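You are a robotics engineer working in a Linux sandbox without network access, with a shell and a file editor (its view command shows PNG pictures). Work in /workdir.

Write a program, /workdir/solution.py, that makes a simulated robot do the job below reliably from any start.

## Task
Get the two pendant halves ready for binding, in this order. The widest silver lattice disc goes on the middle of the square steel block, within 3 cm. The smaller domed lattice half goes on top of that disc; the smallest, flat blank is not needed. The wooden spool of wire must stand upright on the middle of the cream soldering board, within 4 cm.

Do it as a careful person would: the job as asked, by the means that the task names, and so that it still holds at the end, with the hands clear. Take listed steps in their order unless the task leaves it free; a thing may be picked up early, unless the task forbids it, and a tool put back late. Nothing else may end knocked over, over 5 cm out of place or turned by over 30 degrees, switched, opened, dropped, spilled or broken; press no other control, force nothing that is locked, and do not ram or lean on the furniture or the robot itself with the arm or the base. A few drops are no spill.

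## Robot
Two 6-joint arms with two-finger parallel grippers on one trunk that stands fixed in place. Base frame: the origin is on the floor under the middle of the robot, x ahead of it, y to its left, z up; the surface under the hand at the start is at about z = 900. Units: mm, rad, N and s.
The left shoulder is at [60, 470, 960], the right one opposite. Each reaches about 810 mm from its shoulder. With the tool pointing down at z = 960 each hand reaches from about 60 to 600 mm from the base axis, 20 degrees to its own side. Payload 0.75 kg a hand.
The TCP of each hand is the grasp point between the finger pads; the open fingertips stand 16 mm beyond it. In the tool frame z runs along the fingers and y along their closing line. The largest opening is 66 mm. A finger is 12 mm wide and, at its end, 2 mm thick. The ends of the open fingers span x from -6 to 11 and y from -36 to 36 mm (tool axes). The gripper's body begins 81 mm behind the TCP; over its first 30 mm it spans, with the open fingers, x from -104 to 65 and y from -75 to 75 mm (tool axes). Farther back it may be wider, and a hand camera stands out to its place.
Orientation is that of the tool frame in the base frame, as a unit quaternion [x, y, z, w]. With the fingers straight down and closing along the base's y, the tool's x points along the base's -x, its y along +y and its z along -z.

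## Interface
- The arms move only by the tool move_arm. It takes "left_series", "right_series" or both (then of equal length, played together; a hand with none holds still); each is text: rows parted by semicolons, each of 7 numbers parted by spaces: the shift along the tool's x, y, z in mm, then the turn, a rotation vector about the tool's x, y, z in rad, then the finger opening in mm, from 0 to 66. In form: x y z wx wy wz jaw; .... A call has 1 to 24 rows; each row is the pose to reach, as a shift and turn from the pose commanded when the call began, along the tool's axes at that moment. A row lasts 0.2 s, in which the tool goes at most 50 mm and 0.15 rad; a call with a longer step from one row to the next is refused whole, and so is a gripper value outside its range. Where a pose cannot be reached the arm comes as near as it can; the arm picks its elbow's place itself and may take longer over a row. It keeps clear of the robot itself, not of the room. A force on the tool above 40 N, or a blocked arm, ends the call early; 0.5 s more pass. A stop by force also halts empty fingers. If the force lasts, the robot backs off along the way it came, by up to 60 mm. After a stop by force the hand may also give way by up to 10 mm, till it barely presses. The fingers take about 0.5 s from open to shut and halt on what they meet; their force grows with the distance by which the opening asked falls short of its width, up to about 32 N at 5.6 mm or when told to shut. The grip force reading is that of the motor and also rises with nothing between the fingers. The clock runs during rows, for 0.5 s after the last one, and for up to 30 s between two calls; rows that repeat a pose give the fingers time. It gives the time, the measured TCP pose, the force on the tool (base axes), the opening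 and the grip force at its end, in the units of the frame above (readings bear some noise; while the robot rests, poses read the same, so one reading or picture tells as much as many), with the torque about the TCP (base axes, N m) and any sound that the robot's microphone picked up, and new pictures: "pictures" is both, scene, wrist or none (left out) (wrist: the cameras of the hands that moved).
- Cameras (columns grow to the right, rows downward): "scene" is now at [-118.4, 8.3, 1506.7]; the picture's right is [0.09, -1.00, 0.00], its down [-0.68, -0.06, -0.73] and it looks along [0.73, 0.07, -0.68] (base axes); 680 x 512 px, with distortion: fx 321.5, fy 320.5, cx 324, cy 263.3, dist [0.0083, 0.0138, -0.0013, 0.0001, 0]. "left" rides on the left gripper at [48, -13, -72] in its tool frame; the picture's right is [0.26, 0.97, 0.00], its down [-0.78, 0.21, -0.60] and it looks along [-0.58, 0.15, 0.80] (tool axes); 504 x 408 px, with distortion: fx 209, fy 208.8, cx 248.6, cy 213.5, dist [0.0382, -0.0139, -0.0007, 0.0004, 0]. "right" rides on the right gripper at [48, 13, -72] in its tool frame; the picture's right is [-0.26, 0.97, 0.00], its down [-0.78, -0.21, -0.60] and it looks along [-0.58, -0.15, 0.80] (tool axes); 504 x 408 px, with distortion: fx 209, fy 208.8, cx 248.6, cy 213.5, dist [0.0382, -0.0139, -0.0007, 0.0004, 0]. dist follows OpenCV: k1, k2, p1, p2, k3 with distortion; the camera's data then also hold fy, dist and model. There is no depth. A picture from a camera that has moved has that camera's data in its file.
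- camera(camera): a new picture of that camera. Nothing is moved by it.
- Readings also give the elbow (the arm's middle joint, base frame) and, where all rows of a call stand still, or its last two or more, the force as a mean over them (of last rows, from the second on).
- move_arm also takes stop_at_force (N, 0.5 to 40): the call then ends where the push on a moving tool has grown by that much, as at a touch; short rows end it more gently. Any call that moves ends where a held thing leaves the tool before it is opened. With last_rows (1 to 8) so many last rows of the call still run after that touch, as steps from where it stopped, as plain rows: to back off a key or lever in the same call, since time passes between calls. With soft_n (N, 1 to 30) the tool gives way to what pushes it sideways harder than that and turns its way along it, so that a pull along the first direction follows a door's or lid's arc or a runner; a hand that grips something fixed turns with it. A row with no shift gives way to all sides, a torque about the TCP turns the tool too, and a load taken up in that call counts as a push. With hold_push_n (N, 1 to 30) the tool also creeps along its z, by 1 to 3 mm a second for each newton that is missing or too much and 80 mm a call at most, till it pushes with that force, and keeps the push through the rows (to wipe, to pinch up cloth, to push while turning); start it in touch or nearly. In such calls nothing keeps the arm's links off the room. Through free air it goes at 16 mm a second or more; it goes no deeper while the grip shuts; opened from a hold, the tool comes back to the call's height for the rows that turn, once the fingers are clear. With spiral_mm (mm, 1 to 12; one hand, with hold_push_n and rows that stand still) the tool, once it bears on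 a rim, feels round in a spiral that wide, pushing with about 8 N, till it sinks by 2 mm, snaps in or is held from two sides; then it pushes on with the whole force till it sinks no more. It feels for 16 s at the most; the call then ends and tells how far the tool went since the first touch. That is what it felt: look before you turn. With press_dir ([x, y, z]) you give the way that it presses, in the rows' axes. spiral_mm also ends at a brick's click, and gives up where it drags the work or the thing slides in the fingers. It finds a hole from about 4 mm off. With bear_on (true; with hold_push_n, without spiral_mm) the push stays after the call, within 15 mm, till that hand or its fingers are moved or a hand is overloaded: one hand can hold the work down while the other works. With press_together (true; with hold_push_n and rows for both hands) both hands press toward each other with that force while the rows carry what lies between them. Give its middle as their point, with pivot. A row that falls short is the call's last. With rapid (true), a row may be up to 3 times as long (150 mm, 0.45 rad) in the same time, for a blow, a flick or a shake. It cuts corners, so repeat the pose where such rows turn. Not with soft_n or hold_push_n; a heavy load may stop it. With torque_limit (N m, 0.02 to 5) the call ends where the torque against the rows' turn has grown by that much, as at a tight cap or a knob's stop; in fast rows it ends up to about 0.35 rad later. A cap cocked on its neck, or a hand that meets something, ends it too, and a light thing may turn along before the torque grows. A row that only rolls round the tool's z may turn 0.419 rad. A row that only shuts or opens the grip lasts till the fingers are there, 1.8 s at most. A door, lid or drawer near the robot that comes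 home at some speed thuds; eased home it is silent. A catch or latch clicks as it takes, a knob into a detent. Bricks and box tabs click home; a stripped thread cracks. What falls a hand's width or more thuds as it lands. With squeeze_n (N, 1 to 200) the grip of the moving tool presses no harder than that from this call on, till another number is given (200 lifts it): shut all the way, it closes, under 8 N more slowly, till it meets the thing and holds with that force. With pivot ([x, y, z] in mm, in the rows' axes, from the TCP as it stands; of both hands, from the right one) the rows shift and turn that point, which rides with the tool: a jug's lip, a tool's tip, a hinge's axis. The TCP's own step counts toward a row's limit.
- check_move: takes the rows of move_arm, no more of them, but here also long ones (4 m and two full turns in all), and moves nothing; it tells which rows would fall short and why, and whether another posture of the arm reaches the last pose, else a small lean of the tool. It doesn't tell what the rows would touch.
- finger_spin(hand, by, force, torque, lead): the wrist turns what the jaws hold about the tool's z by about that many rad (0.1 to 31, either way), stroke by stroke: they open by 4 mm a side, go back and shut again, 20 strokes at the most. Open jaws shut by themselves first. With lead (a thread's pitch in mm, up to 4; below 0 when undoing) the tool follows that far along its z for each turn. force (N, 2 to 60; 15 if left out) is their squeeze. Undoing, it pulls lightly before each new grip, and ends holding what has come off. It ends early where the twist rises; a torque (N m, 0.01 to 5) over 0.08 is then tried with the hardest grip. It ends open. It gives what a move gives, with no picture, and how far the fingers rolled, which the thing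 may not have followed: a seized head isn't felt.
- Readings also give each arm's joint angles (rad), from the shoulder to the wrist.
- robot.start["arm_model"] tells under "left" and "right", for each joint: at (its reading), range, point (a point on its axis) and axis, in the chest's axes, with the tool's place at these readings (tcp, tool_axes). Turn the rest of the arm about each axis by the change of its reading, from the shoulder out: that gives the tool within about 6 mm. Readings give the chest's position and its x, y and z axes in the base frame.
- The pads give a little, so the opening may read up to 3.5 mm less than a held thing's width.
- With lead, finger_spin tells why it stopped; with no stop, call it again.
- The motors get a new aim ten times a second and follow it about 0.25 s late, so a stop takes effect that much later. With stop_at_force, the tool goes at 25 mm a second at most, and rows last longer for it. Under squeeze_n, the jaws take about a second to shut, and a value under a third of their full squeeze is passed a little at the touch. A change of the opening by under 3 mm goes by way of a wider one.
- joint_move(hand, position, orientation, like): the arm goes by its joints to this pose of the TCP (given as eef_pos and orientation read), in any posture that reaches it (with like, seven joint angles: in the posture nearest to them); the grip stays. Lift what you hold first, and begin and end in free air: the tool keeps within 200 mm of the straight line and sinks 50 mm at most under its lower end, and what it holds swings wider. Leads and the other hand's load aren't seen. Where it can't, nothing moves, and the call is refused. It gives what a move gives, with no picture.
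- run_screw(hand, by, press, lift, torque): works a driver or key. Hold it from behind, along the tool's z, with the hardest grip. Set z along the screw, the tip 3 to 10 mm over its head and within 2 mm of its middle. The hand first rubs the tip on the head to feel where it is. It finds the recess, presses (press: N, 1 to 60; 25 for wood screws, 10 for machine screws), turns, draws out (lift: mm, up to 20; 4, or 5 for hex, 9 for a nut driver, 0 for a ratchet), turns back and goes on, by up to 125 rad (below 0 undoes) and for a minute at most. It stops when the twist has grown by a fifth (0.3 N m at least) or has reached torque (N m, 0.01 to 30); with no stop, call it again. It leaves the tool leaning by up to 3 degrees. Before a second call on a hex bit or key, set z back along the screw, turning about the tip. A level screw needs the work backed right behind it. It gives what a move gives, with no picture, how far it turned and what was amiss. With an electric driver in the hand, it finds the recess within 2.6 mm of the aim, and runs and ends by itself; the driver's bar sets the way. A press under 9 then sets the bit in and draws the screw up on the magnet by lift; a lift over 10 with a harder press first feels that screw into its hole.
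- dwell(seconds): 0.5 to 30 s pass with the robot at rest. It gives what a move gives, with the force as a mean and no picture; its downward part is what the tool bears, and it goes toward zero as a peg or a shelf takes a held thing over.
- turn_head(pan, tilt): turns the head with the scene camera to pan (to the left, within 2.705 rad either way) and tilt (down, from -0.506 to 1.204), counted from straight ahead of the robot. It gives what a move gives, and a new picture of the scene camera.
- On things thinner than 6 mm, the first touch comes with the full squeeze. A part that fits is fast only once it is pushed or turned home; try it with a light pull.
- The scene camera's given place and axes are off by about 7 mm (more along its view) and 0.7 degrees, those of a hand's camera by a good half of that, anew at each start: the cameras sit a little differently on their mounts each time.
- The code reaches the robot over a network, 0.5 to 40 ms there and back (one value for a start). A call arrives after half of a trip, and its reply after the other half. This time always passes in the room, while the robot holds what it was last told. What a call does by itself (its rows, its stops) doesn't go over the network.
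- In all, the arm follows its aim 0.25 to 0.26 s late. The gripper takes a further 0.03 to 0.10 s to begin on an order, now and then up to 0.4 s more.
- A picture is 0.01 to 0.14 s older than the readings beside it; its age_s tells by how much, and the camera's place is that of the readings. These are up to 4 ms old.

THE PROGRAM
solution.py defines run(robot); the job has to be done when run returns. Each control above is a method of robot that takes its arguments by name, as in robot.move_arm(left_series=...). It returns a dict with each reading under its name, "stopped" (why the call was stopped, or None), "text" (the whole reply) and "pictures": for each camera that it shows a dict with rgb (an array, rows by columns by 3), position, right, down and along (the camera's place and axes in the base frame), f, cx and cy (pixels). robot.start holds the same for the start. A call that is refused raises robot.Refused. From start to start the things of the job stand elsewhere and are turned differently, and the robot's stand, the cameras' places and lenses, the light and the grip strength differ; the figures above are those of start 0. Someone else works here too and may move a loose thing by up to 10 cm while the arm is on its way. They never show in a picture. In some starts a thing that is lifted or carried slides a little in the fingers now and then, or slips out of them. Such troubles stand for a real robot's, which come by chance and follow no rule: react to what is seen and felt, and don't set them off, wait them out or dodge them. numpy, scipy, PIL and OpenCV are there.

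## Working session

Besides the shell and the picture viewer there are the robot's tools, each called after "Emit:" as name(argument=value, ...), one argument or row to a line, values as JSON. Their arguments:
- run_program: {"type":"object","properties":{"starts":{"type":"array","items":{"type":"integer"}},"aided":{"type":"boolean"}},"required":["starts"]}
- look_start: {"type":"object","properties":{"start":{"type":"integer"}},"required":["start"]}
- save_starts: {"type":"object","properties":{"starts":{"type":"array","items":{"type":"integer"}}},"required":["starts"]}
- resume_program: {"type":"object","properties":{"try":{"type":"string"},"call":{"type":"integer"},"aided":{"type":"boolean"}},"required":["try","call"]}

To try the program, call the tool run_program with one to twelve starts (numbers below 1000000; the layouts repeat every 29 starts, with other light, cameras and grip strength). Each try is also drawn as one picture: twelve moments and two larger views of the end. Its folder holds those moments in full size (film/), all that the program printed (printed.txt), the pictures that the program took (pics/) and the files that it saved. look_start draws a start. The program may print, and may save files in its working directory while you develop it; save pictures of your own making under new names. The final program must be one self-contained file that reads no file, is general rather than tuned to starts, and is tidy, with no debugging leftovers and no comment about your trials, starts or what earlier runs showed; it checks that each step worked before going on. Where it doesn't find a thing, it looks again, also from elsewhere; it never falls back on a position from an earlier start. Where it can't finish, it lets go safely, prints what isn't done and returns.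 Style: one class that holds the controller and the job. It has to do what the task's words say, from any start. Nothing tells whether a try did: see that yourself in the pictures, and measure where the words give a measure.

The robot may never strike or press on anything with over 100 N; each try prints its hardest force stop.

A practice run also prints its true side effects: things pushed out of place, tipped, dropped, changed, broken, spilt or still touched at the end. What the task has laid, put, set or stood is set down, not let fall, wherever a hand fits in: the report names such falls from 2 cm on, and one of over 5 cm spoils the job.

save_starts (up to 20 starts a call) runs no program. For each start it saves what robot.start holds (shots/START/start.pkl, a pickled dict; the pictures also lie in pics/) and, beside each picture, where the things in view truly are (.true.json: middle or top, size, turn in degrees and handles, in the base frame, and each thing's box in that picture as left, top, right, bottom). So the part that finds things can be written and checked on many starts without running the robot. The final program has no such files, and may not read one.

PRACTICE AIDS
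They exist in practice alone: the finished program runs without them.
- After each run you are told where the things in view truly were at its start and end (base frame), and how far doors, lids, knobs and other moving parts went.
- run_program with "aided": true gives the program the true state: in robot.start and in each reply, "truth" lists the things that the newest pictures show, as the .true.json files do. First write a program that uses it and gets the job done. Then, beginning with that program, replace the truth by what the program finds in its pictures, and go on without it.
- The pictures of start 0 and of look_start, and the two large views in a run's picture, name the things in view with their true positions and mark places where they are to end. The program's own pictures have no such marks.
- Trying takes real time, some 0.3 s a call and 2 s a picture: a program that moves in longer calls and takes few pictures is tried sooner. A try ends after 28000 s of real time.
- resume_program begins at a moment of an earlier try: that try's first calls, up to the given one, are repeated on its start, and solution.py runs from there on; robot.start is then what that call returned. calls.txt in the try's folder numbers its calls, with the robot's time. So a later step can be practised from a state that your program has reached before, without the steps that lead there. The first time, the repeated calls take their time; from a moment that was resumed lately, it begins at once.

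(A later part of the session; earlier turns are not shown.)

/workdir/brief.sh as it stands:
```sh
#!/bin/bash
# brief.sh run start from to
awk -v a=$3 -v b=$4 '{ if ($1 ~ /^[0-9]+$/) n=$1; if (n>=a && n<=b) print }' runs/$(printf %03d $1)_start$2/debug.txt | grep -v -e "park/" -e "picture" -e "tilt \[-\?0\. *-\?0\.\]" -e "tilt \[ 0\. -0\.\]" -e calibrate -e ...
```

Emit:
run_program(
  starts=[165,1047,1006],
)

```text
start 165: the program ran to its end; ended at 221 s after 149 calls; force stops 0; side effects: none; picture: runs/032_start165/film.png
truly, at the start (base frame, mm): part-formed pendant half middle [416.0, 237.0, 902.0], turned 22.0 degrees; steel bench block top [535.0, 240.0, 920.0], turned 90.0 degrees; finished pendant half middle [403.0, 308.0, 904.0], turned 49.0 degrees; binding wire spool middle [637.0, 205.0, 925.0], turned 12.0 degrees; soldering board top [441.0, 12.0, 914.0], turned -156.0 degrees; soldering board middle [441.0, 12.0, 907.0], turned -154.0 degrees; silver ring middle [543.0, -162.0, 906.0], turned -90.0 degrees; silver ring middle [535.0, -186.0, 906.0], turned -90.0 degrees; parts dish middle [555.0, -179.0, 909.0], turned -90.0 degrees; silver ring middle [567.0, -162.0, 906.0], turned -90.0 degrees; steel bench block middle [535.0, 240.0, 910.0], turned 96.0 degrees; medium doming die middle [560.0, 370.0, 926.0], turned -90.0 degrees; silver ring middle [555.0, -200.0, 906.0], turned -90.0 degrees; silver ring middle [575.0, -186.0, 906.0], turned -90.0 degrees; hand file middle [630.0, -174.0, 911.0], turned -86.0 degrees; medium ball punch middle [560.0, 566.0, 955.0], turned -90.0 degrees
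truly, at the end (base frame, mm): part-formed pendant half middle [537.0, 235.0, 922.0], turned 24.0 degrees; steel bench block top [535.0, 240.0, 920.0], turned 90.0 degrees; finished pendant half middle [537.0, 231.0, 926.0], turned 49.0 degrees; binding wire spool middle [447.0, -2.0, 939.0], turned -12.0 degrees; soldering board top [441.0, 12.0, 914.0], turned -156.0 degrees; nail brush middle [512.0, -700.0, 917.0], turned -90.0 degrees; slim ball punch middle [560.0, 722.0, 951.0], turned -90.0 degrees; smaller ball punch middle [560.0, 670.0, 952.0], turned -90.0 degrees; smallest ball punch middle [560.0, 774.0, 950.0], turned -90.0 degrees; small ball punch middle [560.0, 618.0, 953.0], turned -90.0 degrees; punch rack middle [560.0, 670.0, 920.0], turned -90.0 degrees; medium ball punch middle [560.0, 566.0, 955.0], turned -90.0 degrees
truly, parts that move: chain-nose pliers handle turns from 0 (shut) to 28 (open) degrees: 0 at the start, 0 to 0 on the way, 0 at the end; spark button slides from 0 (shut) to 5 (open) mm: -0 at the start, -0 to -0 on the way, -0 at the end; gas knob turns from 0 (shut) to 90 (open) degrees: 0 at the start, 0 to 0 on the way, 0 at the end
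Trouble: looking for the disc at [426. 250.] showed dome.
Trouble: looking for the disc at [416. 326.] showed dome.
Trouble: looking for the disc at [ 572. -286.] showed blank.
The disc is 3 mm from the middle of the block.
The dome is 12 mm from the middle of the block.
The spool is 14 mm from the middle of the board.
The job is done.

start 1047: the program ran to its end; ended at 189 s after 132 calls; force stops 0; side effects: none; picture: runs/032_start1047/film.png
truly, at the start (base frame, mm): part-formed pendant half middle [357.0, 235.0, 902.0], turned -152.0 degrees; steel bench block top [491.0, 194.0, 920.0], turned 81.0 degrees; finished pendant half middle [394.0, 85.0, 904.0], turned -83.0 degrees; binding wire spool middle [634.0, 77.0, 925.0], turned 116.0 degrees; soldering board top [327.0, -112.0, 914.0], turned -156.0 degrees; soldering board middle [327.0, -112.0, 907.0], turned -154.0 degrees; steel bench block middle [491.0, 194.0, 910.0], turned 87.0 degrees; medium doming die middle [560.0, 320.0, 926.0], turned -90.0 degrees; silver ring middle [543.0, -227.0, 906.0], turned -90.0 degrees; silver ring middle [535.0, -251.0, 906.0], turned -90.0 degrees; silver ring middle [567.0, -227.0, 906.0], turned -90.0 degrees; parts dish middle [555.0, -244.0, 909.0], turned -90.0 degrees; silver ring middle [555.0, -265.0, 906.0], turned -90.0 degrees; silver ring middle [575.0, -251.0, 906.0], turned -90.0 degrees; hand file middle [630.0, -239.0, 911.0], turned -86.0 degrees; medium ball punch middle [560.0, 516.0, 955.0], turned -90.0 degrees
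truly, at the end (base frame, mm): part-formed pendant half middle [492.0, 191.0, 922.0], turned -135.0 degrees; steel bench block top [491.0, 194.0, 920.0], turned 81.0 degrees; finished pendant half middle [493.0, 189.0, 926.0], turned -66.0 degrees; binding wire spool middle [328.0, -114.0, 939.0], turned 75.0 degrees; soldering board top [327.0, -112.0, 914.0], turned -156.0 degrees; nail brush middle [512.0, -750.0, 917.0], turned -90.0 degrees; smallest ball punch middle [560.0, 724.0, 950.0], turned -90.0 degrees; slim ball punch middle [560.0, 672.0, 951.0], turned -90.0 degrees; smaller ball punch middle [560.0, 620.0, 952.0], turned -90.0 degrees; small ball punch middle [560.0, 568.0, 953.0], turned -90.0 degrees; punch rack middle [560.0, 620.0, 920.0], turned -90.0 degrees; gas knob middle [560.0, -474.0, 1056.0], turned to 0.0 degrees (shut 0.0, open 90.0); medium ball punch middle [560.0, 516.0, 955.0], turned -90.0 degrees; spark button middle [551.0, -449.0, 1025.0], slid to -0.0 (shut 0.0, open 5.0)
truly, parts that move: gas knob turns from 0 (shut) to 90 (open) degrees: 0 at the start, 0 to 0 on the way, 0 at the end; spark button slides from 0 (shut) to 5 (open) mm: -0 at the start, -0 to -0 on the way, -0 at the end; chain-nose pliers handle turns from 0 (shut) to 28 (open) degrees: 0 at the start, 0 to 0 on the way, 0 at the end
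Trouble: the disc is no longer under the hand.
The disc is 3 mm from the middle of the block.
The dome is 8 mm from the middle of the block.
The spool is 3 mm from the middle of the board.
The job is done.

start 1006: the program ran to its end; ended at 189 s after 126 calls; force stops 0; side effects: none; picture: runs/032_start1006/film.png
truly, at the start (base frame, mm): part-formed pendant half middle [416.0, 237.0, 902.0], turned 22.0 degrees; steel bench block top [535.0, 240.0, 920.0], turned 90.0 degrees; finished pendant half middle [403.0, 308.0, 904.0], turned 49.0 degrees; binding wire spool middle [637.0, 205.0, 925.0], turned 12.0 degrees; soldering board top [441.0, 12.0, 914.0], turned -156.0 degrees; soldering board middle [441.0, 12.0, 907.0], turned -154.0 degrees; silver ring middle [543.0, -162.0, 906.0], turned -90.0 degrees; steel bench block middle [535.0, 240.0, 910.0], turned 96.0 degrees; silver ring middle [535.0, -186.0, 906.0], turned -90.0 degrees; medium doming die middle [560.0, 370.0, 926.0], turned -90.0 degrees; parts dish middle [555.0, -179.0, 909.0], turned -90.0 degrees; silver ring middle [567.0, -162.0, 906.0], turned -90.0 degrees; silver ring middle [555.0, -200.0, 906.0], turned -90.0 degrees; silver ring middle [575.0, -186.0, 906.0], turned -90.0 degrees; hand file middle [630.0, -174.0, 911.0], turned -86.0 degrees; medium ball punch middle [560.0, 566.0, 955.0], turned -90.0 degrees
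truly, at the end (base frame, mm): part-formed pendant half middle [541.0, 237.0, 922.0], turned 54.0 degrees; steel bench block top [535.0, 239.0, 920.0], turned 90.0 degrees; finished pendant half middle [544.0, 231.0, 927.0], turned 56.0 degrees; binding wire spool middle [451.0, 2.0, 939.0], turned -11.0 degrees; soldering board top [441.0, 12.0, 914.0], turned -156.0 degrees; nail brush middle [512.0, -700.0, 917.0], turned -90.0 degrees; slim ball punch middle [560.0, 722.0, 951.0], turned -90.0 degrees; smaller ball punch middle [560.0, 670.0, 952.0], turned -90.0 degrees; small ball punch middle [560.0, 618.0, 953.0], turned -90.0 degrees; punch rack middle [560.0, 670.0, 920.0], turned -90.0 degrees; medium ball punch middle [560.0, 566.0, 955.0], turned -90.0 degrees
truly, parts that move: chain-nose pliers handle turns from 0 (shut) to 28 (open) degrees: 0 at the start, 0 to 0 on the way, 0 at the end
Trouble: looking for the disc at [418. 244.] showed dome.
Trouble: looking for the disc at [408. 322.] showed dome.
The disc is 5 mm from the middle of the block.
The dome is 13 mm from the middle of the block.
The spool is 14 mm from the middle of the board.
The job is done.
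```

```bash
cd /workdir; rm -rf src_v20; cp -r src src_v20; for s in 165 1006; do bash brief.sh 32 $s 0 20 150 | grep -v -e sink -e plan_grip | head -16; echo; done; grep -h "looking for the d" runs/0{14,17,19,20,25,29}_*/printed.txt | awk '{print $5,$NF}' | sort | uniq -c; grep -l "showed d\|showed bl" runs/0{14,17,19,20,25,29}_*/printed.txt
```

```text
 * read_scene S[648 212 900]+-2 S[586 202 900]--1 S[530 -404 900]--1 Y[700 -178 900]--2 Y[630 210 900]--1 Y[680 -270 900]--1 L[418 328 900]+3 L[566 -2
 5 examine_half/look_down_on l [413 256 1018] F [-11, 7, -5] 66.1
 * find_rim [392 287. 903] tilt [-6 2] seen 0.91 score 0.00
 7 examine_half/look_aslant l [393 286 940] F [1, -0, 6] 66.1
 * find_rim [397 305 907] tilt [-6 2] seen 0.90 score 0.00
 * bowl_depth 7 0.85
PRINT Trouble: looking for the disc at [426. 250.] showed dome.
 * read_scene S[644 212 900]+-2 S[582 202 900]--1 Y[700 -186 900]--1 Y[628 208 900]--1 Y[676 -272 900]--1 L[416 326 900]+3 L[564 -286 900]+5 L[424 248
 12 examine_half/look_down_on l [404 331 1020] F [2, -1, 6] 66.1
 * find_rim [396 286 911] tilt [-4 0] seen 0.91 score 0.00
 14 examine_half/look_aslant l [396 285 948] F [3, -0, 7] 66.1
 * find_rim [396 304 908] tilt [-6 2] seen 0.92 score 0.00
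 * bowl_depth 7.25 0.85
PRINT Trouble: looking for the disc at [416. 326.] showed dome.
 * read_scene S[656 214 900]+-2 S[534 -406 900]--1 S[592 -414 900]--1 Y[708 -188 900]--1 Y[688 -272 900]--1 Y[636 210 900]--1 L[424 328 900]+3 L[572 -
 19 examine_half/look_down_on r [519 -266 1019. ] F [-20, -13, -8] 66.1

 * read_scene S[640 210 900]+-2 S[578 200 900]--1 S[544 -378 900]--1 Y[708 -178 900]--1 Y[624 212 900]--1 Y[698 -270 900]--1 L[408 320 900]+3 L[568 -2
 5 examine_half/look_down_on l [409 252 1018] F [-12, 9, -6] 66.0
 * find_rim [391 288. 901] tilt [-6 1] seen 0.91 score 0.00
 7 examine_half/look_aslant l [390 288. 939] F [1, -2, 7] 66.0
 * find_rim [398 306 907] tilt [-6 1] seen 0.93 score 0.00
 * bowl_depth 7 0.83
PRINT Trouble: looking for the disc at [418. 244.] showed dome.
 * read_scene S[640 212 900]+-1 Y[700 -178 900]--1 Y[680 -266 900]--1 Y[624 210 900]--1 L[566 -282 900]+5 L[408 322 900]+3 L[416 244 900]+3.0
 12 examine_half/look_down_on l [396 327 1019] F [3, -0, 6] 66.0
 * find_rim [397 287. 909] tilt [-4 0] seen 0.93 score 0.00
 14 examine_half/look_aslant l [394 286 947] F [2, 0, 7] 66.0
 * find_rim [397 304 907] tilt [-6 2] seen 0.94 score 0.00
 * bowl_depth 7.25 0.79
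PRINT Trouble: looking for the disc at [408. 322.] showed dome.
 * read_scene S[638 210 900]+-2 S[530 -402 900]--1 Y[680 -270 900]--1 Y[710 -186 900]--1 Y[620 208 900]--1 L[406 320 900]+3 L[332 252 900]+2 L[568 -28
 19 examine_half/look_down_on l [323 259 1021. ] F [1, -0, 5] 66.0

      2 disc blank.
      8 disc dome.
      3 disc nothing.
      3 dome nothing.
runs/014_start105/printed.txt
runs/017_start112/printed.txt
runs/020_start136/printed.txt
runs/025_start154/printed.txt
runs/029_start163/printed.txt
runs/029_start165/printed.txt
```

Emit:
run_program(
  starts=[172,173,174,175,176,177,178,179,180,181,182,183],
)

```text
start 172: the program ran to its end; ended at 162 s after 116 calls; force stops 0; side effects: none; picture: runs/033_start172/film.png
truly, at the start (base frame, mm): part-formed pendant half middle [368.0, 298.0, 902.0], turned 170.0 degrees; steel bench block top [517.0, 162.0, 920.0], turned -101.0 degrees; finished pendant half middle [267.0, 83.0, 904.0], turned 149.0 degrees; binding wire spool middle [564.0, 43.0, 925.0], turned -61.0 degrees; soldering board top [363.0, -75.0, 914.0], turned -65.0 degrees; soldering board middle [363.0, -75.0, 907.0], turned -63.0 degrees; steel bench block middle [517.0, 162.0, 910.0], turned -95.0 degrees; silver ring middle [499.0, -263.0, 906.0], turned -90.0 degrees; medium doming die middle [560.0, 320.0, 926.0], turned -90.0 degrees; silver ring middle [491.0, -287.0, 906.0], turned -90.0 degrees; silver ring middle [523.0, -263.0, 906.0], turned -90.0 degrees; parts dish middle [511.0, -280.0, 909.0], turned -90.0 degrees; silver ring middle [511.0, -301.0, 906.0], turned -90.0 degrees; silver ring middle [531.0, -287.0, 906.0], turned -90.0 degrees; hand file middle [586.0, -275.0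, 911.0], turned -86.0 degrees; medium ball punch middle [560.0, 516.0, 955.0], turned -90.0 degrees
truly, at the end (base frame, mm): part-formed pendant half middle [520.0, 159.0, 922.0], turned 160.0 degrees; steel bench block top [517.0, 162.0, 920.0], turned -101.0 degrees; finished pendant half middle [521.0, 158.0, 926.0], turned -179.0 degrees; binding wire spool middle [367.0, -86.0, 939.0], turned -81.0 degrees; soldering board top [363.0, -75.0, 914.0], turned -65.0 degrees; nail brush middle [512.0, -750.0, 917.0], turned -90.0 degrees; gas knob middle [516.0, -510.0, 1056.0], turned to 0.0 degrees (shut 0.0, open 90.0); smallest ball punch middle [560.0, 724.0, 950.0], turned -90.0 degrees; slim ball punch middle [560.0, 672.0, 951.0], turned -90.0 degrees; smaller ball punch middle [560.0, 620.0, 952.0], turned -90.0 degrees; spark button middle [507.0, -484.0, 1025.0], slid to -0.0 (shut 0.0, open 5.0); butane torch middle [522.0, -526.0, 972.0], turned -70.0 degrees; small ball punch middle [560.0, 568.0, 953.0], turned -90.0 degrees; punch rack middle [560.0, 620.0, 920.0], turned -90.0 degrees; medium ball punch middle [560.0, 516.0, 955.0], turned -90.0 degrees
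truly, parts that move: gas knob turns from 0 (shut) to 90 (open) degrees: 0 at the start, 0 to 0 on the way, 0 at the end; spark button slides from 0 (shut) to 5 (open) mm: -0 at the start, -0 to -0 on the way, -0 at the end; chain-nose pliers handle turns from 0 (shut) to 28 (open) degrees: 0 at the start, 0 to 0 on the way, 0 at the end
The disc is 3 mm from the middle of the block.
The dome is 8 mm from the middle of the block.
The spool is 9 mm from the middle of the board.
The job is done.

start 173: the program ran to its end; ended at 160 s after 110 calls; force stops 0; side effects: none; picture: runs/033_start173/film.png
truly, at the start (base frame, mm): part-formed pendant half middle [434.0, 67.0, 902.0], turned 10.0 degrees; steel bench block top [535.0, -12.0, 920.0], turned -15.0 degrees; finished pendant half middle [258.0, 19.0, 904.0], turned -16.0 degrees; binding wire spool middle [547.0, -150.0, 925.0], turned -89.0 degrees; soldering board top [338.0, -195.0, 914.0], turned 6.0 degrees; soldering board middle [338.0, -195.0, 907.0], turned 8.0 degrees; steel bench block middle [535.0, -12.0, 910.0], turned -9.0 degrees; silver ring middle [543.0, -346.0, 906.0], turned -90.0 degrees; silver ring middle [535.0, -370.0, 906.0], turned -90.0 degrees; parts dish middle [555.0, -363.0, 909.0], turned -90.0 degrees; silver ring middle [567.0, -346.0, 906.0], turned -90.0 degrees; silver ring middle [555.0, -384.0, 906.0], turned -90.0 degrees; silver ring middle [575.0, -370.0, 906.0], turned -90.0 degrees; medium doming die middle [560.0, 270.0, 926.0], turned -90.0 degrees; hand file middle [630.0, -358.0, 911.0], turned -86.0 degrees; pendant blank middle [565.0, -473.0, 901.0], turned -90.0 degrees
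truly, at the end (base frame, mm): part-formed pendant half middle [539.0, -7.0, 922.0], turned 10.0 degrees; steel bench block top [535.0, -12.0, 920.0], turned -15.0 degrees; finished pendant half middle [539.0, -7.0, 926.0], turned -39.0 degrees; binding wire spool middle [337.0, -193.0, 939.0], turned -77.0 degrees; soldering board top [338.0, -195.0, 914.0], turned 6.0 degrees; nail brush middle [512.0, -800.0, 917.0], turned -90.0 degrees; gas knob middle [560.0, -593.0, 1056.0], turned to 0.0 degrees (shut 0.0, open 90.0); spark button middle [551.0, -568.0, 1025.0], slid to -0.0 (shut 0.0, open 5.0); smallest ball punch middle [560.0, 674.0, 950.0], turned -90.0 degrees; slim ball punch middle [560.0, 622.0, 951.0], turned -90.0 degrees; butane torch middle [566.0, -609.0, 972.0], turned -70.0 degrees; smaller ball punch middle [560.0, 570.0, 952.0], turned -90.0 degrees; punch rack middle [560.0, 570.0, 920.0], turned -90.0 degrees; small ball punch middle [560.0, 518.0, 953.0], turned -90.0 degrees
truly, parts that move: gas knob turns from 0 (shut) to 90 (open) degrees: 0 at the start, 0 to 0 on the way, 0 at the end; spark button slides from 0 (shut) to 5 (open) mm: -0 at the start, -0 to -0 on the way, -0 at the end; chain-nose pliers handle turns from 0 (shut) to 28 (open) degrees: 0 at the start, 0 to 0 on the way, 0 at the end
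The disc is 5 mm from the middle of the block.
The dome is 5 mm from the middle of the block.
The spool is 3 mm from the middle of the board.
The job is done.

start 174: the program ran to its end; ended at 727 s after 405 calls; force stops 4, the hardest at 40 N; side effects: none; picture: runs/033_start174/film.png
truly, at the start (base frame, mm): part-formed pendant half middle [461.0, 305.0, 902.0], turned 46.0 degrees; steel bench block top [600.0, 221.0, 920.0], turned 63.0 degrees; finished pendant half middle [325.0, 286.0, 904.0], turned 131.0 degrees; binding wire spool middle [679.0, 56.0, 925.0], turned -179.0 degrees; soldering board top [400.0, 82.0, 914.0], turned -11.0 degrees; gas knob middle [610.0, -387.0, 1056.0], turned to 0.0 degrees (shut 0.0, open 90.0); soldering board middle [400.0, 82.0, 907.0], turned -9.0 degrees; spark button middle [601.0, -361.0, 1025.0], slid to -0.0 (shut 0.0, open 5.0); butane torch middle [616.0, -403.0, 972.0], turned -70.0 degrees; steel bench block middle [600.0, 221.0, 910.0], turned 69.0 degrees; medium doming die middle [610.0, 370.0, 926.0], turned -90.0 degrees; nail brush middle [562.0, -700.0, 917.0], turned -90.0 degrees
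truly, at the end (base frame, mm): part-formed pendant half middle [604.0, 218.0, 922.0], turned 33.0 degrees; steel bench block top [600.0, 221.0, 920.0], turned 63.0 degrees; finished pendant half middle [605.0, 218.0, 926.0], turned 143.0 degrees; binding wire spool middle [686.0, 49.0, 925.0], turned -171.0 degrees; soldering board top [400.0, 82.0, 914.0], turned -11.0 degrees; slim ball punch middle [610.0, 722.0, 951.0], turned -90.0 degrees; smaller ball punch middle [610.0, 670.0, 952.0], turned -90.0 degrees; smallest ball punch middle [610.0, 774.0, 950.0], turned -90.0 degrees; small ball punch middle [610.0, 618.0, 953.0], turned -90.0 degrees; punch rack middle [610.0, 670.0, 920.0], turned -90.0 degrees
truly, parts that move: gas knob turns from 0 (shut) to 90 (open) degrees: 0 at the start, 0 to 0 on the way, 0 at the end; spark button slides from 0 (shut) to 5 (open) mm: -0 at the start, -0 to -0 on the way, -0 at the end; chain-nose pliers handle turns from 0 (shut) to 28 (open) degrees: 0 at the start, 0 to 0 on the way, 0 at the end
Trouble: looking for the disc at [462. 294.] showed nothing.
Trouble: stopped in row 11 (left hand): the held thing left the tool; the commanded pose is now the measured one.
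The disc is 4 mm from the middle of the block.
The dome is 12 mm from the middle of the block.
Trouble: stopped in row 3 (left hand): the held thing left the tool; the commanded pose is now the measured one.
Trouble: stopped in row 1 (left hand): the held thing left the tool; the commanded pose is now the measured one.
Trouble: the fingers do not reach around the spool.
Trouble: the fingers do not reach around the spool.
Trouble: the fingers do not reach around the spool.
Trouble: the fingers do not reach around the spool.
Trouble: the fingers do not reach around the spool.
Trouble: the fingers do not reach around the spool.
Trouble: the fingers do not reach around the spool.
Trouble: the fingers do not reach around the spool.
Trouble: the fingers do not reach around the spool.
Trouble: the fingers do not reach around the spool.
Trouble: the fingers do not reach around the spool.
Trouble: the fingers do not reach around the spool.
Trouble: the fingers do not reach around the spool.
Trouble: the fingers do not reach around the spool.
Trouble: the fingers do not reach around the spool.
Trouble: the fingers do not reach around the spool.
Trouble: the fingers do not reach around the spool.
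Trouble: the fingers do not reach around the spool.
Trouble: the fingers do not reach around the spool.
Not done: placing the spool

start 175: the program ran to its end; ended at 163 s after 114 calls; force stops 0; side effects: none; picture: runs/033_start175/film.png
truly, at the start (base frame, mm): part-formed pendant half middle [295.0, 302.0, 902.0], turned -1.0 degrees; steel bench block top [486.0, 123.0, 920.0], turned -176.0 degrees; finished pendant half middle [317.0, 102.0, 904.0], turned 85.0 degrees; binding wire spool middle [585.0, 31.0, 925.0], turned -178.0 degrees; soldering board top [371.0, -62.0, 914.0], turned -38.0 degrees; soldering board middle [371.0, -62.0, 907.0], turned -36.0 degrees; steel bench block middle [486.0, 123.0, 910.0], turned -170.0 degrees; silver ring middle [482.0, -263.0, 906.0], turned -90.0 degrees; medium doming die middle [560.0, 320.0, 926.0], turned -90.0 degrees; silver ring middle [474.0, -287.0, 906.0], turned -90.0 degrees; silver ring middle [506.0, -263.0, 906.0], turned -90.0 degrees; parts dish middle [494.0, -280.0, 909.0], turned -90.0 degrees; silver ring middle [494.0, -301.0, 906.0], turned -90.0 degrees; hand file middle [569.0, -275.0, 911.0], turned -86.0 degrees; silver ring middle [514.0, -287.0, 906.0], turned -90.0 degrees; medium ball punch middle [560.0, 516.0, 955.0], turned -90.0 degrees
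truly, at the end (base frame, mm): part-formed pendant half middle [485.0, 123.0, 922.0], turned -7.0 degrees; steel bench block top [486.0, 123.0, 920.0], turned -176.0 degrees; finished pendant half middle [487.0, 121.0, 926.0], turned 101.0 degrees; binding wire spool middle [380.0, -67.0, 939.0], turned 162.0 degrees; soldering board top [371.0, -62.0, 914.0], turned -38.0 degrees; nail brush middle [512.0, -750.0, 917.0], turned -90.0 degrees; gas knob middle [499.0, -510.0, 1056.0], turned to 0.0 degrees (shut 0.0, open 90.0); spark button middle [490.0, -484.0, 1025.0], slid to -0.0 (shut 0.0, open 5.0); smallest ball punch middle [560.0, 724.0, 950.0], turned -90.0 degrees; slim ball punch middle [560.0, 672.0, 951.0], turned -90.0 degrees; butane torch middle [505.0, -526.0, 972.0], turned -70.0 degrees; smaller ball punch middle [560.0, 620.0, 952.0], turned -90.0 degrees; small ball punch middle [560.0, 568.0, 953.0], turned -90.0 degrees; punch rack middle [560.0, 620.0, 920.0], turned -90.0 degrees; medium ball punch middle [560.0, 516.0, 955.0], turned -90.0 degrees
truly, parts that move: spark button slides from 0 (shut) to 5 (open) mm: -0 at the start, -0 to -0 on the way, -0 at the end; gas knob turns from 0 (shut) to 90 (open) degrees: 0 at the start, 0 to 0 on the way, 0 at the end; chain-nose pliers handle turns from 0 (shut) to 28 (open) degrees: 0 at the start, 0 to 0 on the way, 0 at the end
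The disc is 0 mm from the middle of the block.
The dome is 6 mm from the middle of the block.
The spool is 11 mm from the middle of the board.
The job is done.

start 176: the program ran to its end; ended at 159 s after 107 calls; force stops 0; side effects: none; picture: runs/033_start176/film.png
truly, at the start (base frame, mm): part-formed pendant half middle [451.0, 289.0, 902.0], turned -116.0 degrees; steel bench block top [638.0, 107.0, 920.0], turned -34.0 degrees; finished pendant half middle [308.0, 41.0, 904.0], turned 92.0 degrees; binding wire spool middle [537.0, 12.0, 925.0], turned -71.0 degrees; soldering board top [370.0, -103.0, 914.0], turned -65.0 degrees; soldering board middle [370.0, -103.0, 907.0], turned -63.0 degrees; medium doming die middle [560.0, 320.0, 926.0], turned -90.0 degrees; steel bench block middle [638.0, 107.0, 910.0], turned -28.0 degrees; silver ring middle [580.0, -263.0, 906.0], turned -90.0 degrees; silver ring middle [572.0, -287.0, 906.0], turned -90.0 degrees; parts dish middle [592.0, -280.0, 909.0], turned -90.0 degrees; silver ring middle [604.0, -263.0, 906.0], turned -90.0 degrees; silver ring middle [592.0, -301.0, 906.0], turned -90.0 degrees; silver ring middle [612.0, -286.0, 906.0], turned -90.0 degrees
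truly, at the end (base frame, mm): part-formed pendant half middle [641.0, 106.0, 922.0], turned -133.0 degrees; steel bench block top [638.0, 107.0, 920.0], turned -34.0 degrees; finished pendant half middle [642.0, 107.0, 926.0], turned 118.0 degrees; binding wire spool middle [374.0, -116.0, 939.0], turned -89.0 degrees; soldering board top [370.0, -103.0, 914.0], turned -65.0 degrees; nail brush middle [512.0, -750.0, 917.0], turned -90.0 degrees; smallest ball punch middle [560.0, 724.0, 950.0], turned -90.0 degrees; slim ball punch middle [560.0, 672.0, 951.0], turned -90.0 degrees; smaller ball punch middle [560.0, 620.0, 952.0], turned -90.0 degrees; small ball punch middle [560.0, 568.0, 953.0], turned -90.0 degrees; punch rack middle [560.0, 620.0, 920.0], turned -90.0 degrees; medium ball punch middle [560.0, 516.0, 955.0], turned -90.0 degrees; gas knob middle [597.0, -510.0, 1056.0], turned to 0.0 degrees (shut 0.0, open 90.0)
truly, parts that move: gas knob turns from 0 (shut) to 90 (open) degrees: 0 at the start, 0 to 0 on the way, 0 at the end; chain-nose pliers handle turns from 0 (shut) to 28 (open) degrees: 0 at the start, 0 to 0 on the way, 0 at the end
The disc is 3 mm from the middle of the block.
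The dome is 5 mm from the middle of the block.
The spool is 10 mm from the middle of the board.
The job is done.

start 177: the program ran to its end; ended at 188 s after 128 calls; force stops 0; side effects: none; picture: runs/033_start177/film.png
truly, at the start (base frame, mm): part-formed pendant half middle [357.0, 235.0, 902.0], turned -152.0 degrees; steel bench block top [491.0, 194.0, 920.0], turned 81.0 degrees; finished pendant half middle [394.0, 85.0, 904.0], turned -83.0 degrees; binding wire spool middle [634.0, 77.0, 925.0], turned 116.0 degrees; soldering board top [327.0, -112.0, 914.0], turned -156.0 degrees; soldering board middle [327.0, -112.0, 907.0], turned -154.0 degrees; steel bench block middle [491.0, 194.0, 910.0], turned 87.0 degrees; silver ring middle [543.0, -227.0, 906.0], turned -90.0 degrees; silver ring middle [535.0, -251.0, 906.0], turned -90.0 degrees; parts dish middle [555.0, -244.0, 909.0], turned -90.0 degrees; silver ring middle [567.0, -227.0, 906.0], turned -90.0 degrees; silver ring middle [555.0, -265.0, 906.0], turned -90.0 degrees; medium doming die middle [560.0, 320.0, 926.0], turned -90.0 degrees; silver ring middle [575.0, -251.0, 906.0], turned -90.0 degrees; hand file middle [630.0, -239.0, 911.0], turned -86.0 degrees; pendant blank middle [565.0, -354.0, 901.0], turned -90.0 degrees
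truly, at the end (base frame, mm): part-formed pendant half middle [491.0, 192.0, 922.0], turned -134.0 degrees; steel bench block top [491.0, 194.0, 920.0], turned 81.0 degrees; finished pendant half middle [492.0, 191.0, 926.0], turned -67.0 degrees; binding wire spool middle [335.0, -129.0, 939.0], turned 77.0 degrees; soldering board top [327.0, -112.0, 914.0], turned -156.0 degrees; nail brush middle [512.0, -750.0, 917.0], turned -90.0 degrees; smallest ball punch middle [560.0, 724.0, 950.0], turned -90.0 degrees; slim ball punch middle [560.0, 672.0, 951.0], turned -90.0 degrees; smaller ball punch middle [560.0, 620.0, 952.0], turned -90.0 degrees; small ball punch middle [560.0, 568.0, 953.0], turned -90.0 degrees; punch rack middle [560.0, 620.0, 920.0], turned -90.0 degrees; gas knob middle [560.0, -474.0, 1056.0], turned to 0.0 degrees (shut 0.0, open 90.0); medium ball punch middle [560.0, 516.0, 955.0], turned -90.0 degrees; spark button middle [551.0, -449.0, 1025.0], slid to -0.0 (shut 0.0, open 5.0)
truly, parts that move: gas knob turns from 0 (shut) to 90 (open) degrees: 0 at the start, 0 to 0 on the way, 0 at the end; spark button slides from 0 (shut) to 5 (open) mm: -0 at the start, -0 to -0 on the way, -0 at the end; chain-nose pliers handle turns from 0 (shut) to 28 (open) degrees: 0 at the start, 0 to 0 on the way, 0 at the end
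Trouble: the disc is no longer under the hand.
The disc is 2 mm from the middle of the block.
The dome is 2 mm from the middle of the block.
The spool is 14 mm from the middle of the board.
The job is done.

start 178: the program ran to its end; ended at 177 s after 116 calls; force stops 0; side effects: none; picture: runs/033_start178/film.png
truly, at the start (base frame, mm): part-formed pendant half middle [377.0, 209.0, 902.0], turned -39.0 degrees; steel bench block top [512.0, 194.0, 920.0], turned -139.0 degrees; finished pendant half middle [280.0, 58.0, 904.0], turned -30.0 degrees; binding wire spool middle [611.0, -61.0, 925.0], turned 179.0 degrees; soldering board top [332.0, -167.0, 914.0], turned -2.0 degrees; soldering board middle [332.0, -167.0, 907.0], turned 0.0 degrees; steel bench block middle [512.0, 194.0, 910.0], turned -133.0 degrees; medium doming die middle [560.0, 320.0, 926.0], turned -90.0 degrees; silver ring middle [543.0, -295.0, 906.0], turned -90.0 degrees; silver ring middle [535.0, -319.0, 906.0], turned -90.0 degrees; silver ring middle [567.0, -295.0, 906.0], turned -90.0 degrees; parts dish middle [555.0, -312.0, 909.0], turned -90.0 degrees; silver ring middle [555.0, -333.0, 906.0], turned -90.0 degrees; silver ring middle [575.0, -318.0, 906.0], turned -90.0 degrees; hand file middle [630.0, -307.0, 911.0], turned -86.0 degrees; medium ball punch middle [560.0, 516.0, 955.0], turned -90.0 degrees
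truly, at the end (base frame, mm): part-formed pendant half middle [515.0, 193.0, 922.0], turned -36.0 degrees; steel bench block top [512.0, 194.0, 920.0], turned -139.0 degrees; finished pendant half middle [515.0, 192.0, 926.0], turned -2.0 degrees; binding wire spool middle [333.0, -163.0, 939.0], turned -175.0 degrees; soldering board top [332.0, -167.0, 914.0], turned -2.0 degrees; nail brush middle [512.0, -750.0, 917.0], turned -90.0 degrees; gas knob middle [560.0, -542.0, 1056.0], turned to 0.0 degrees (shut 0.0, open 90.0); smallest ball punch middle [560.0, 724.0, 950.0], turned -90.0 degrees; slim ball punch middle [560.0, 672.0, 951.0], turned -90.0 degrees; spark button middle [551.0, -516.0, 1025.0], slid to -0.0 (shut 0.0, open 5.0); smaller ball punch middle [560.0, 620.0, 952.0], turned -90.0 degrees; butane torch middle [566.0, -558.0, 972.0], turned -70.0 degrees; small ball punch middle [560.0, 568.0, 953.0], turned -90.0 degrees; punch rack middle [560.0, 620.0, 920.0], turned -90.0 degrees; medium ball punch middle [560.0, 516.0, 955.0], turned -90.0 degrees
truly, parts that move: gas knob turns from 0 (shut) to 90 (open) degrees: 0 at the start, 0 to 0 on the way, 0 at the end; spark button slides from 0 (shut) to 5 (open) mm: -0 at the start, -0 to -0 on the way, -0 at the end; chain-nose pliers handle turns from 0 (shut) to 28 (open) degrees: 0 at the start, 0 to 0 on the way, 0 at the end; sweeps drawer slides from 0 (shut) to 260 (open) mm: 0 at the start, 0 to 0 on the way, 0 at the end
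Trouble: the disc is no longer under the hand.
The disc is 2 mm from the middle of the block.
The dome is 6 mm from the middle of the block.
The spool is 3 mm from the middle of the board.
The job is done.

start 179: the program ran to its end; ended at 163 s after 116 calls; force stops 0; side effects: none; picture: runs/033_start179/film.png
truly, at the start (base frame, mm): part-formed pendant half middle [290.0, 210.0, 902.0], turned 89.0 degrees; steel bench block top [525.0, 55.0, 920.0], turned -62.0 degrees; finished pendant half middle [363.0, -8.0, 904.0], turned -57.0 degrees; binding wire spool middle [535.0, -152.0, 925.0], turned 45.0 degrees; soldering board top [343.0, -154.0, 914.0], turned 116.0 degrees; soldering board middle [343.0, -154.0, 907.0], turned 118.0 degrees; steel bench block middle [525.0, 55.0, 910.0], turned -56.0 degrees; medium doming die middle [560.0, 220.0, 926.0], turned -90.0 degrees; silver ring middle [463.0, -363.0, 906.0], turned -90.0 degrees; silver ring middle [455.0, -387.0, 906.0], turned -90.0 degrees; silver ring middle [487.0, -363.0, 906.0], turned -90.0 degrees; parts dish middle [475.0, -380.0, 909.0], turned -90.0 degrees; hand file middle [550.0, -375.0, 911.0], turned -86.0 degrees; silver ring middle [475.0, -401.0, 906.0], turned -90.0 degrees; silver ring middle [495.0, -387.0, 906.0], turned -90.0 degrees; medium ball punch middle [560.0, 416.0, 955.0], turned -90.0 degrees
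truly, at the end (base frame, mm): part-formed pendant half middle [528.0, 53.0, 922.0], turned 102.0 degrees; steel bench block top [525.0, 55.0, 920.0], turned -62.0 degrees; finished pendant half middle [529.0, 52.0, 926.0], turned -41.0 degrees; binding wire spool middle [344.0, -152.0, 939.0], turned 62.0 degrees; soldering board top [343.0, -154.0, 914.0], turned 116.0 degrees; gas knob middle [480.0, -610.0, 1056.0], turned to 0.0 degrees (shut 0.0, open 90.0); spark button middle [471.0, -584.0, 1025.0], slid to -0.0 (shut 0.0, open 5.0); butane torch middle [486.0, -626.0, 972.0], turned -70.0 degrees; smallest ball punch middle [560.0, 624.0, 950.0], turned -90.0 degrees; slim ball punch middle [560.0, 572.0, 951.0], turned -90.0 degrees; pendant blank middle [485.0, -490.0, 901.0], turned -90.0 degrees; smaller ball punch middle [560.0, 520.0, 952.0], turned -90.0 degrees; burnt ring middle [580.0, -630.0, 902.0], turned -60.0 degrees
truly, parts that move: gas knob turns from 0 (shut) to 90 (open) degrees: 0 at the start, 0 to 0 on the way, 0 at the end; spark button slides from 0 (shut) to 5 (open) mm: -0 at the start, -0 to -0 on the way, -0 at the end; chain-nose pliers handle turns from 0 (shut) to 28 (open) degrees: 0 at the start, 0 to 0 on the way, 0 at the end
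The disc is 7 mm from the middle of the block.
The dome is 9 mm from the middle of the block.
The spool is 2 mm from the middle of the board.
The job is done.

start 180: the program ran to its end; ended at 177 s after 134 calls; force stops 0; side effects: none; picture: runs/033_start180/film.png
truly, at the start (base frame, mm): part-formed pendant half middle [393.0, 434.0, 902.0], turned 49.0 degrees; steel bench block top [603.0, 154.0, 920.0], turned -59.0 degrees; finished pendant half middle [282.0, 272.0, 904.0], turned 78.0 degrees; binding wire spool middle [485.0, 166.0, 925.0], turned -71.0 degrees; soldering board top [323.0, 1.0, 914.0], turned 59.0 degrees; gas knob middle [560.0, -371.0, 1056.0], turned to 0.0 degrees (shut 0.0, open 90.0); spark button middle [551.0, -345.0, 1025.0], slid to -0.0 (shut 0.0, open 5.0); butane torch middle [566.0, -387.0, 972.0], turned -70.0 degrees; medium ball punch middle [560.0, 566.0, 955.0], turned -90.0 degrees; medium doming die middle [560.0, 370.0, 926.0], turned -90.0 degrees; small ball punch middle [560.0, 618.0, 953.0], turned -90.0 degrees; nail brush middle [512.0, -700.0, 917.0], turned -90.0 degrees; smaller ball punch middle [560.0, 670.0, 952.0], turned -90.0 degrees; punch rack middle [560.0, 670.0, 920.0], turned -90.0 degrees; slim ball punch middle [560.0, 722.0, 951.0], turned -90.0 degrees; pendant blank middle [565.0, -251.0, 901.0], turned -90.0 degrees
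truly, at the end (base frame, mm): part-formed pendant half middle [601.0, 157.0, 922.0], turned 22.0 degrees; steel bench block top [603.0, 154.0, 920.0], turned -59.0 degrees; finished pendant half middle [604.0, 158.0, 926.0], turned 86.0 degrees; binding wire spool middle [331.0, -4.0, 939.0], turned -96.0 degrees; soldering board top [323.0, 1.0, 914.0], turned 59.0 degrees; nail brush middle [512.0, -700.0, 917.0], turned -90.0 degrees; slim ball punch middle [560.0, 722.0, 951.0], turned -90.0 degrees; smaller ball punch middle [560.0, 670.0, 952.0], turned -90.0 degrees; smallest ball punch middle [560.0, 774.0, 950.0], turned -90.0 degrees; small ball punch middle [560.0, 618.0, 953.0], turned -90.0 degrees; punch rack middle [560.0, 670.0, 920.0], turned -90.0 degrees; medium ball punch middle [560.0, 566.0, 955.0], turned -90.0 degrees
truly, parts that move: gas knob turns from 0 (shut) to 90 (open) degrees: 0 at the start, 0 to 0 on the way, 0 at the end; spark button slides from 0 (shut) to 5 (open) mm: -0 at the start, -0 to -0 on the way, -0 at the end; chain-nose pliers handle turns from 0 (shut) to 28 (open) degrees: 0 at the start, 0 to 0 on the way, 0 at the end
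The disc is 2 mm from the middle of the block.
The dome is 3 mm from the middle of the block.
The spool is 11 mm from the middle of the board.
The job is done.

start 181: the program ran to its end; ended at 184 s after 126 calls; force stops 0; side effects: none; picture: runs/033_start181/film.png
truly, at the start (base frame, mm): part-formed pendant half middle [465.0, 176.0, 902.0], turned -13.0 degrees; steel bench block top [604.0, 162.0, 920.0], turned -115.0 degrees; finished pendant half middle [373.0, 176.0, 904.0], turned 16.0 degrees; binding wire spool middle [636.0, 29.0, 925.0], turned 16.0 degrees; soldering board top [358.0, -80.0, 914.0], turned -23.0 degrees; soldering board middle [358.0, -80.0, 907.0], turned -21.0 degrees; steel bench block middle [604.0, 162.0, 910.0], turned -109.0 degrees; medium doming die middle [610.0, 320.0, 926.0], turned -90.0 degrees; silver ring middle [593.0, -232.0, 906.0], turned -90.0 degrees; silver ring middle [585.0, -256.0, 906.0], turned -90.0 degrees; parts dish middle [605.0, -249.0, 909.0], turned -90.0 degrees; silver ring middle [617.0, -232.0, 906.0], turned -90.0 degrees; silver ring middle [605.0, -270.0, 906.0], turned -90.0 degrees; silver ring middle [625.0, -256.0, 906.0], turned -90.0 degrees
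truly, at the end (base frame, mm): part-formed pendant half middle [605.0, 161.0, 922.0], turned -21.0 degrees; steel bench block top [604.0, 162.0, 920.0], turned -115.0 degrees; finished pendant half middle [606.0, 161.0, 926.0], turned 29.0 degrees; binding wire spool middle [364.0, -87.0, 939.0], turned -8.0 degrees; soldering board top [358.0, -80.0, 914.0], turned -23.0 degrees; nail brush middle [562.0, -750.0, 917.0], turned -90.0 degrees; smallest ball punch middle [610.0, 724.0, 950.0], turned -90.0 degrees; slim ball punch middle [610.0, 672.0, 951.0], turned -90.0 degrees; smaller ball punch middle [610.0, 620.0, 952.0], turned -90.0 degrees
truly, parts that move: chain-nose pliers handle turns from 0 (shut) to 28 (open) degrees: 0 at the start, 0 to 0 on the way, 0 at the end
Trouble: the disc is no longer under the hand.
The disc is 6 mm from the middle of the block.
The dome is 1 mm from the middle of the block.
The spool is 10 mm from the middle of the board.
The job is done.

start 182: the program ran to its end; ended at 161 s after 113 calls; force stops 0; side effects: none; picture: runs/033_start182/film.png
truly, at the start (base frame, mm): part-formed pendant half middle [364.0, 334.0, 902.0], turned -70.0 degrees; steel bench block top [544.0, 141.0, 920.0], turned 158.0 degrees; finished pendant half middle [353.0, 225.0, 904.0], turned 1.0 degrees; binding wire spool middle [683.0, 71.0, 925.0], turned 15.0 degrees; soldering board top [310.0, -55.0, 914.0], turned -34.0 degrees; gas knob middle [591.0, -460.0, 1056.0], turned to 0.0 degrees (shut 0.0, open 90.0); spark button middle [582.0, -434.0, 1025.0], slid to -0.0 (shut 0.0, open 5.0); medium doming die middle [560.0, 370.0, 926.0], turned -90.0 degrees; steel bench block middle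 [544.0, 141.0, 910.0], turned 164.0 degrees; butane torch middle [597.0, -476.0, 972.0], turned -70.0 degrees; soldering board middle [310.0, -55.0, 907.0], turned -32.0 degrees; nail brush middle [512.0, -700.0, 917.0], turned -90.0 degrees; medium ball punch middle [560.0, 566.0, 955.0], turned -90.0 degrees; pendant blank middle [596.0, -340.0, 901.0], turned -90.0 degrees; silver ring middle [566.0, -237.0, 906.0], turned -90.0 degrees; silver ring middle [586.0, -251.0, 906.0], turned -90.0 degrees
truly, at the end (base frame, mm): part-formed pendant half middle [546.0, 139.0, 922.0], turned -83.0 degrees; steel bench block top [544.0, 141.0, 920.0], turned 158.0 degrees; finished pendant half middle [546.0, 139.0, 926.0], turned 3.0 degrees; binding wire spool middle [315.0, -73.0, 939.0], turned -30.0 degrees; soldering board top [310.0, -55.0, 914.0], turned -34.0 degrees; nail brush middle [512.0, -700.0, 917.0], turned -90.0 degrees; slim ball punch middle [560.0, 722.0, 951.0], turned -90.0 degrees; smaller ball punch middle [560.0, 670.0, 952.0], turned -90.0 degrees; smallest ball punch middle [560.0, 774.0, 950.0], turned -90.0 degrees; small ball punch middle [560.0, 618.0, 953.0], turned -90.0 degrees; punch rack middle [560.0, 670.0, 920.0], turned -90.0 degrees; medium ball punch middle [560.0, 566.0, 955.0], turned -90.0 degrees
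truly, parts that move: gas knob turns from 0 (shut) to 90 (open) degrees: 0 at the start, 0 to 0 on the way, 0 at the end; spark button slides from 0 (shut) to 5 (open) mm: -0 at the start, -0 to -0 on the way, -0 at the end; chain-nose pliers handle turns from 0 (shut) to 28 (open) degrees: 0 at the start, 0 to 0 on the way, 0 at the end
The disc is 4 mm from the middle of the block.
The dome is 2 mm from the middle of the block.
The spool is 19 mm from the middle of the board.
The job is done.

start 183: the program ran to its end; ended at 158 s after 111 calls; force stops 0; side effects: none; picture: runs/033_start183/film.png
truly, at the start (base frame, mm): part-formed pendant half middle [277.0, 260.0, 902.0], turned -154.0 degrees; steel bench block top [514.0, 196.0, 920.0], turned 42.0 degrees; finished pendant half middle [262.0, 197.0, 904.0], turned 7.0 degrees; binding wire spool middle [560.0, -57.0, 925.0], turned 171.0 degrees; soldering board top [305.0, -136.0, 914.0], turned -102.0 degrees; soldering board middle [305.0, -136.0, 907.0], turned -100.0 degrees; steel bench block middle [514.0, 196.0, 910.0], turned 48.0 degrees; silver ring middle [522.0, -213.0, 906.0], turned -90.0 degrees; parts dish middle [510.0, -230.0, 909.0], turned -90.0 degrees; hand file middle [585.0, -225.0, 911.0], turned -86.0 degrees; medium doming die middle [560.0, 370.0, 926.0], turned -90.0 degrees; pendant blank middle [520.0, -340.0, 901.0], turned -90.0 degrees
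truly, at the end (base frame, mm): part-formed pendant half middle [517.0, 195.0, 922.0], turned -133.0 degrees; steel bench block top [514.0, 196.0, 920.0], turned 42.0 degrees; finished pendant half middle [517.0, 195.0, 926.0], turned 12.0 degrees; binding wire spool middle [307.0, -131.0, 939.0], turned -175.0 degrees; soldering board top [305.0, -136.0, 914.0], turned -102.0 degrees; nail brush middle [512.0, -700.0, 917.0], turned -90.0 degrees; slim ball punch middle [560.0, 722.0, 951.0], turned -90.0 degrees; smaller ball punch middle [560.0, 670.0, 952.0], turned -90.0 degrees; smallest ball punch middle [560.0, 774.0, 950.0], turned -90.0 degrees; small ball punch middle [560.0, 618.0, 953.0], turned -90.0 degrees; gas knob middle [515.0, -460.0, 1056.0], turned to 0.0 degrees (shut 0.0, open 90.0); punch rack middle [560.0, 670.0, 920.0], turned -90.0 degrees; medium ball punch middle [560.0, 566.0, 955.0], turned -90.0 degrees; spark button middle [506.0, -434.0, 1025.0], slid to -0.0 (shut 0.0, open 5.0); butane torch middle [521.0, -476.0, 972.0], turned -70.0 degrees
truly, parts that move: gas knob turns from 0 (shut) to 90 (open) degrees: 0 at the start, 0 to 0 on the way, 0 at the end; spark button slides from 0 (shut) to 5 (open) mm: -0 at the start, -0 to -0 on the way, -0 at the end; chain-nose pliers handle turns from 0 (shut) to 28 (open) degrees: 0 at the start, 0 to 0 on the way, 0 at the end; sweeps drawer slides from 0 (shut) to 260 (open) mm: 0 at the start, 0 to 0 on the way, 0 at the end
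The disc is 5 mm from the middle of the block.
The dome is 2 mm from the middle of the block.
The spool is 6 mm from the middle of the board.
The job is done.
```

```bash
cd /workdir && n=$(grep -n "The dome is" runs/033_start174/debug.txt | cut -d: -f1); c=$(tail -n +$n runs/033_start174/debug.txt | awk '$1 ~ /^[0-9]+$/ {print $1; exit}'); bash brief.sh 33 174 $c $((c+66)) 130 | grep -v -e sink -e read_scene
```

```text
 * plan_grip spool left cost - lean 1.10 head -0.60 -1.96
 123 sight_spool/look_down_on l [543 159 1053] F [-15, 11, -7] 65.9
 124 sight_spool/look_down_on l [609. 96 1031] F [-19, 14, -5] 65.9
 * find_spool [678 54 902] tilt [0 -1] seen 0.70 score 2.39
 * plan_grip spool left cost - lean 0.95 head -0.59 -1.10
 126 examine_spool l [646 77 997. ] F [-7, 3, 2] 65.9
 * find_spool [678 54 900] tilt [-0 -1] seen 0.55 score 2.38
 128 spool/reach l [659 69 962] F [-19, 15, -0] 65.9
 129 spool/reach l [660 65 961. ] F [-23, 15, -2] 65.9
 130 spool/reach l [659 66 957] F [-19, 12, -0] 65.9
 131 spool/reach l [685 52 939] F [-28, 18, -2] 65.9
 132 spool/reach l [686. 51 937. ] F [-28, 19, -2] 65.9
 133 spool/reach l [687 49 938] F [-26, 18, -1] 65.9
 134 grasp/set_jaw l [688 46 939] F [-6, 3, 1] 30.7
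 135 carry/reach l [687 46 956] F [-21, 14, -5] 0.0
PRINT Trouble: stopped in row 3 (left hand): the held thing left the tool; the commanded pose is now the measured one.
 136 recover/set_jaw l [688 47. 956] F [12, -7, 4] 0.0
PRINT Trouble: stopped in row 1 (left hand): the held thing left the tool; the commanded pose is now the measured one.
 * plan_grip spool right cost - lean 1.15 head 0.67 0.20
 141 sight_spool/look_down_on r [524 -123 1046] F [-15, -11, -5] 65.9
 142 sight_spool/look_down_on r [603 -28 1010] F [-19, -17, -5] 65.9
 * find_spool [684 51 903. ] tilt [2. -0] seen 0.86 score 2.16
 * plan_grip spool right cost - lean 1.15 head 0.69 0.22
 144 examine_spool r [648 28 999] F [-23, -18, -2] 65.9
 * find_spool [681 51 902] tilt [0 -0] seen 0.55 score 2.17
 146 spool/reach r [662 37 941] F [-23, -19, 0] 65.9
 147 spool/reach r [663 38 946] F [-27, -21, -0] 65.9
 148 spool/reach r [665. 37 926] F [-25, -19, 1] 65.9
 149 spool/reach r [667 37 928] F [2, 2, 3] 65.9
 150 spool/reach r [667 38. 928] F [26, 22, -2] 65.9
PRINT Trouble: the fingers do not reach around the spool.
 * plan_grip spool right cost - lean 1.15 head 0.67 0.20
 155 sight_spool/look_down_on r [526 -122 1042] F [-14, -11, -4] 65.9
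 156 sight_spool/look_down_on r [604 -29 1012] F [-19, -17, -5] 65.9
 * find_spool [684 51 902] tilt [2 -0] seen 0.89 score 2.16
 * plan_grip spool right cost - lean 1.15 head 0.70 0.22
 158 examine_spool r [648 28 998] F [-22, -19, -1] 65.9
 * find_spool [681 51 901] tilt [0 -0] seen 0.53 score 2.20
 160 spool/reach r [661 38 941] F [-24, -20, 0] 65.9
 161 spool/reach r [664 37 952] F [-8, -7, 0] 65.9
 162 spool/reach r [663 36 941] F [26, 23, -1] 65.9
 163 spool/reach r [667 36 922] F [-24, -18, 2] 65.9
 164 spool/reach r [665 42 935] F [-9, -8, -4] 65.9
 165 spool/reach r [664 40 927] F [28, 23, -2] 65.9
PRINT Trouble: the fingers do not reach around the spool.
 * plan_grip spool right cost - lean 1.15 head 0.67 0.20
 170 sight_spool/look_down_on r [522 -125. 1043] F [-14, -12, -6] 65.9
 171 sight_spool/look_down_on r [602 -31 1012] F [-19, -15, -5] 65.9
 * find_spool [684 52. 903] tilt [2 -0] seen 0.86 score 2.12
 * plan_grip spool right cost - lean 1.15 head 0.70 0.52
 173 examine_spool r [649 27 999] F [-23, -20, -2] 65.9
 * find_spool [682 51 902] tilt [0 -0] seen 0.54 score 2.17
 175 spool/reach r [663. 38 942] F [-19, -15, 1] 65.9
 176 spool/reach r [664 37 947] F [-4, -3, -6] 65.9
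 177 spool/reach r [666 38 925. ] F [-3, -1, 5] 65.9
 178 spool/reach r [667 36 930] F [-24, -22, -0] 65.9
PRINT Trouble: the fingers do not reach around the spool.
 * plan_grip spool right cost - lean 1.15 head 0.67 0.20
 183 sight_spool/look_down_on r [525 -122 1043] F [-14, -12, -6] 65.9
 184 sight_spool/look_down_on r [605 -29 1012] F [-19, -16, -4] 65.9
 * find_spool [684 51 902] tilt [2 -0] seen 0.89 score 2.20
 * plan_grip spool right cost - lean 1.15 head 0.70 0.22
 186 examine_spool r [649 28 1000] F [-13, -13, 0] 65.9
 * find_spool [682 51 902] tilt [0 -0] seen 0.54 score 2.18
```

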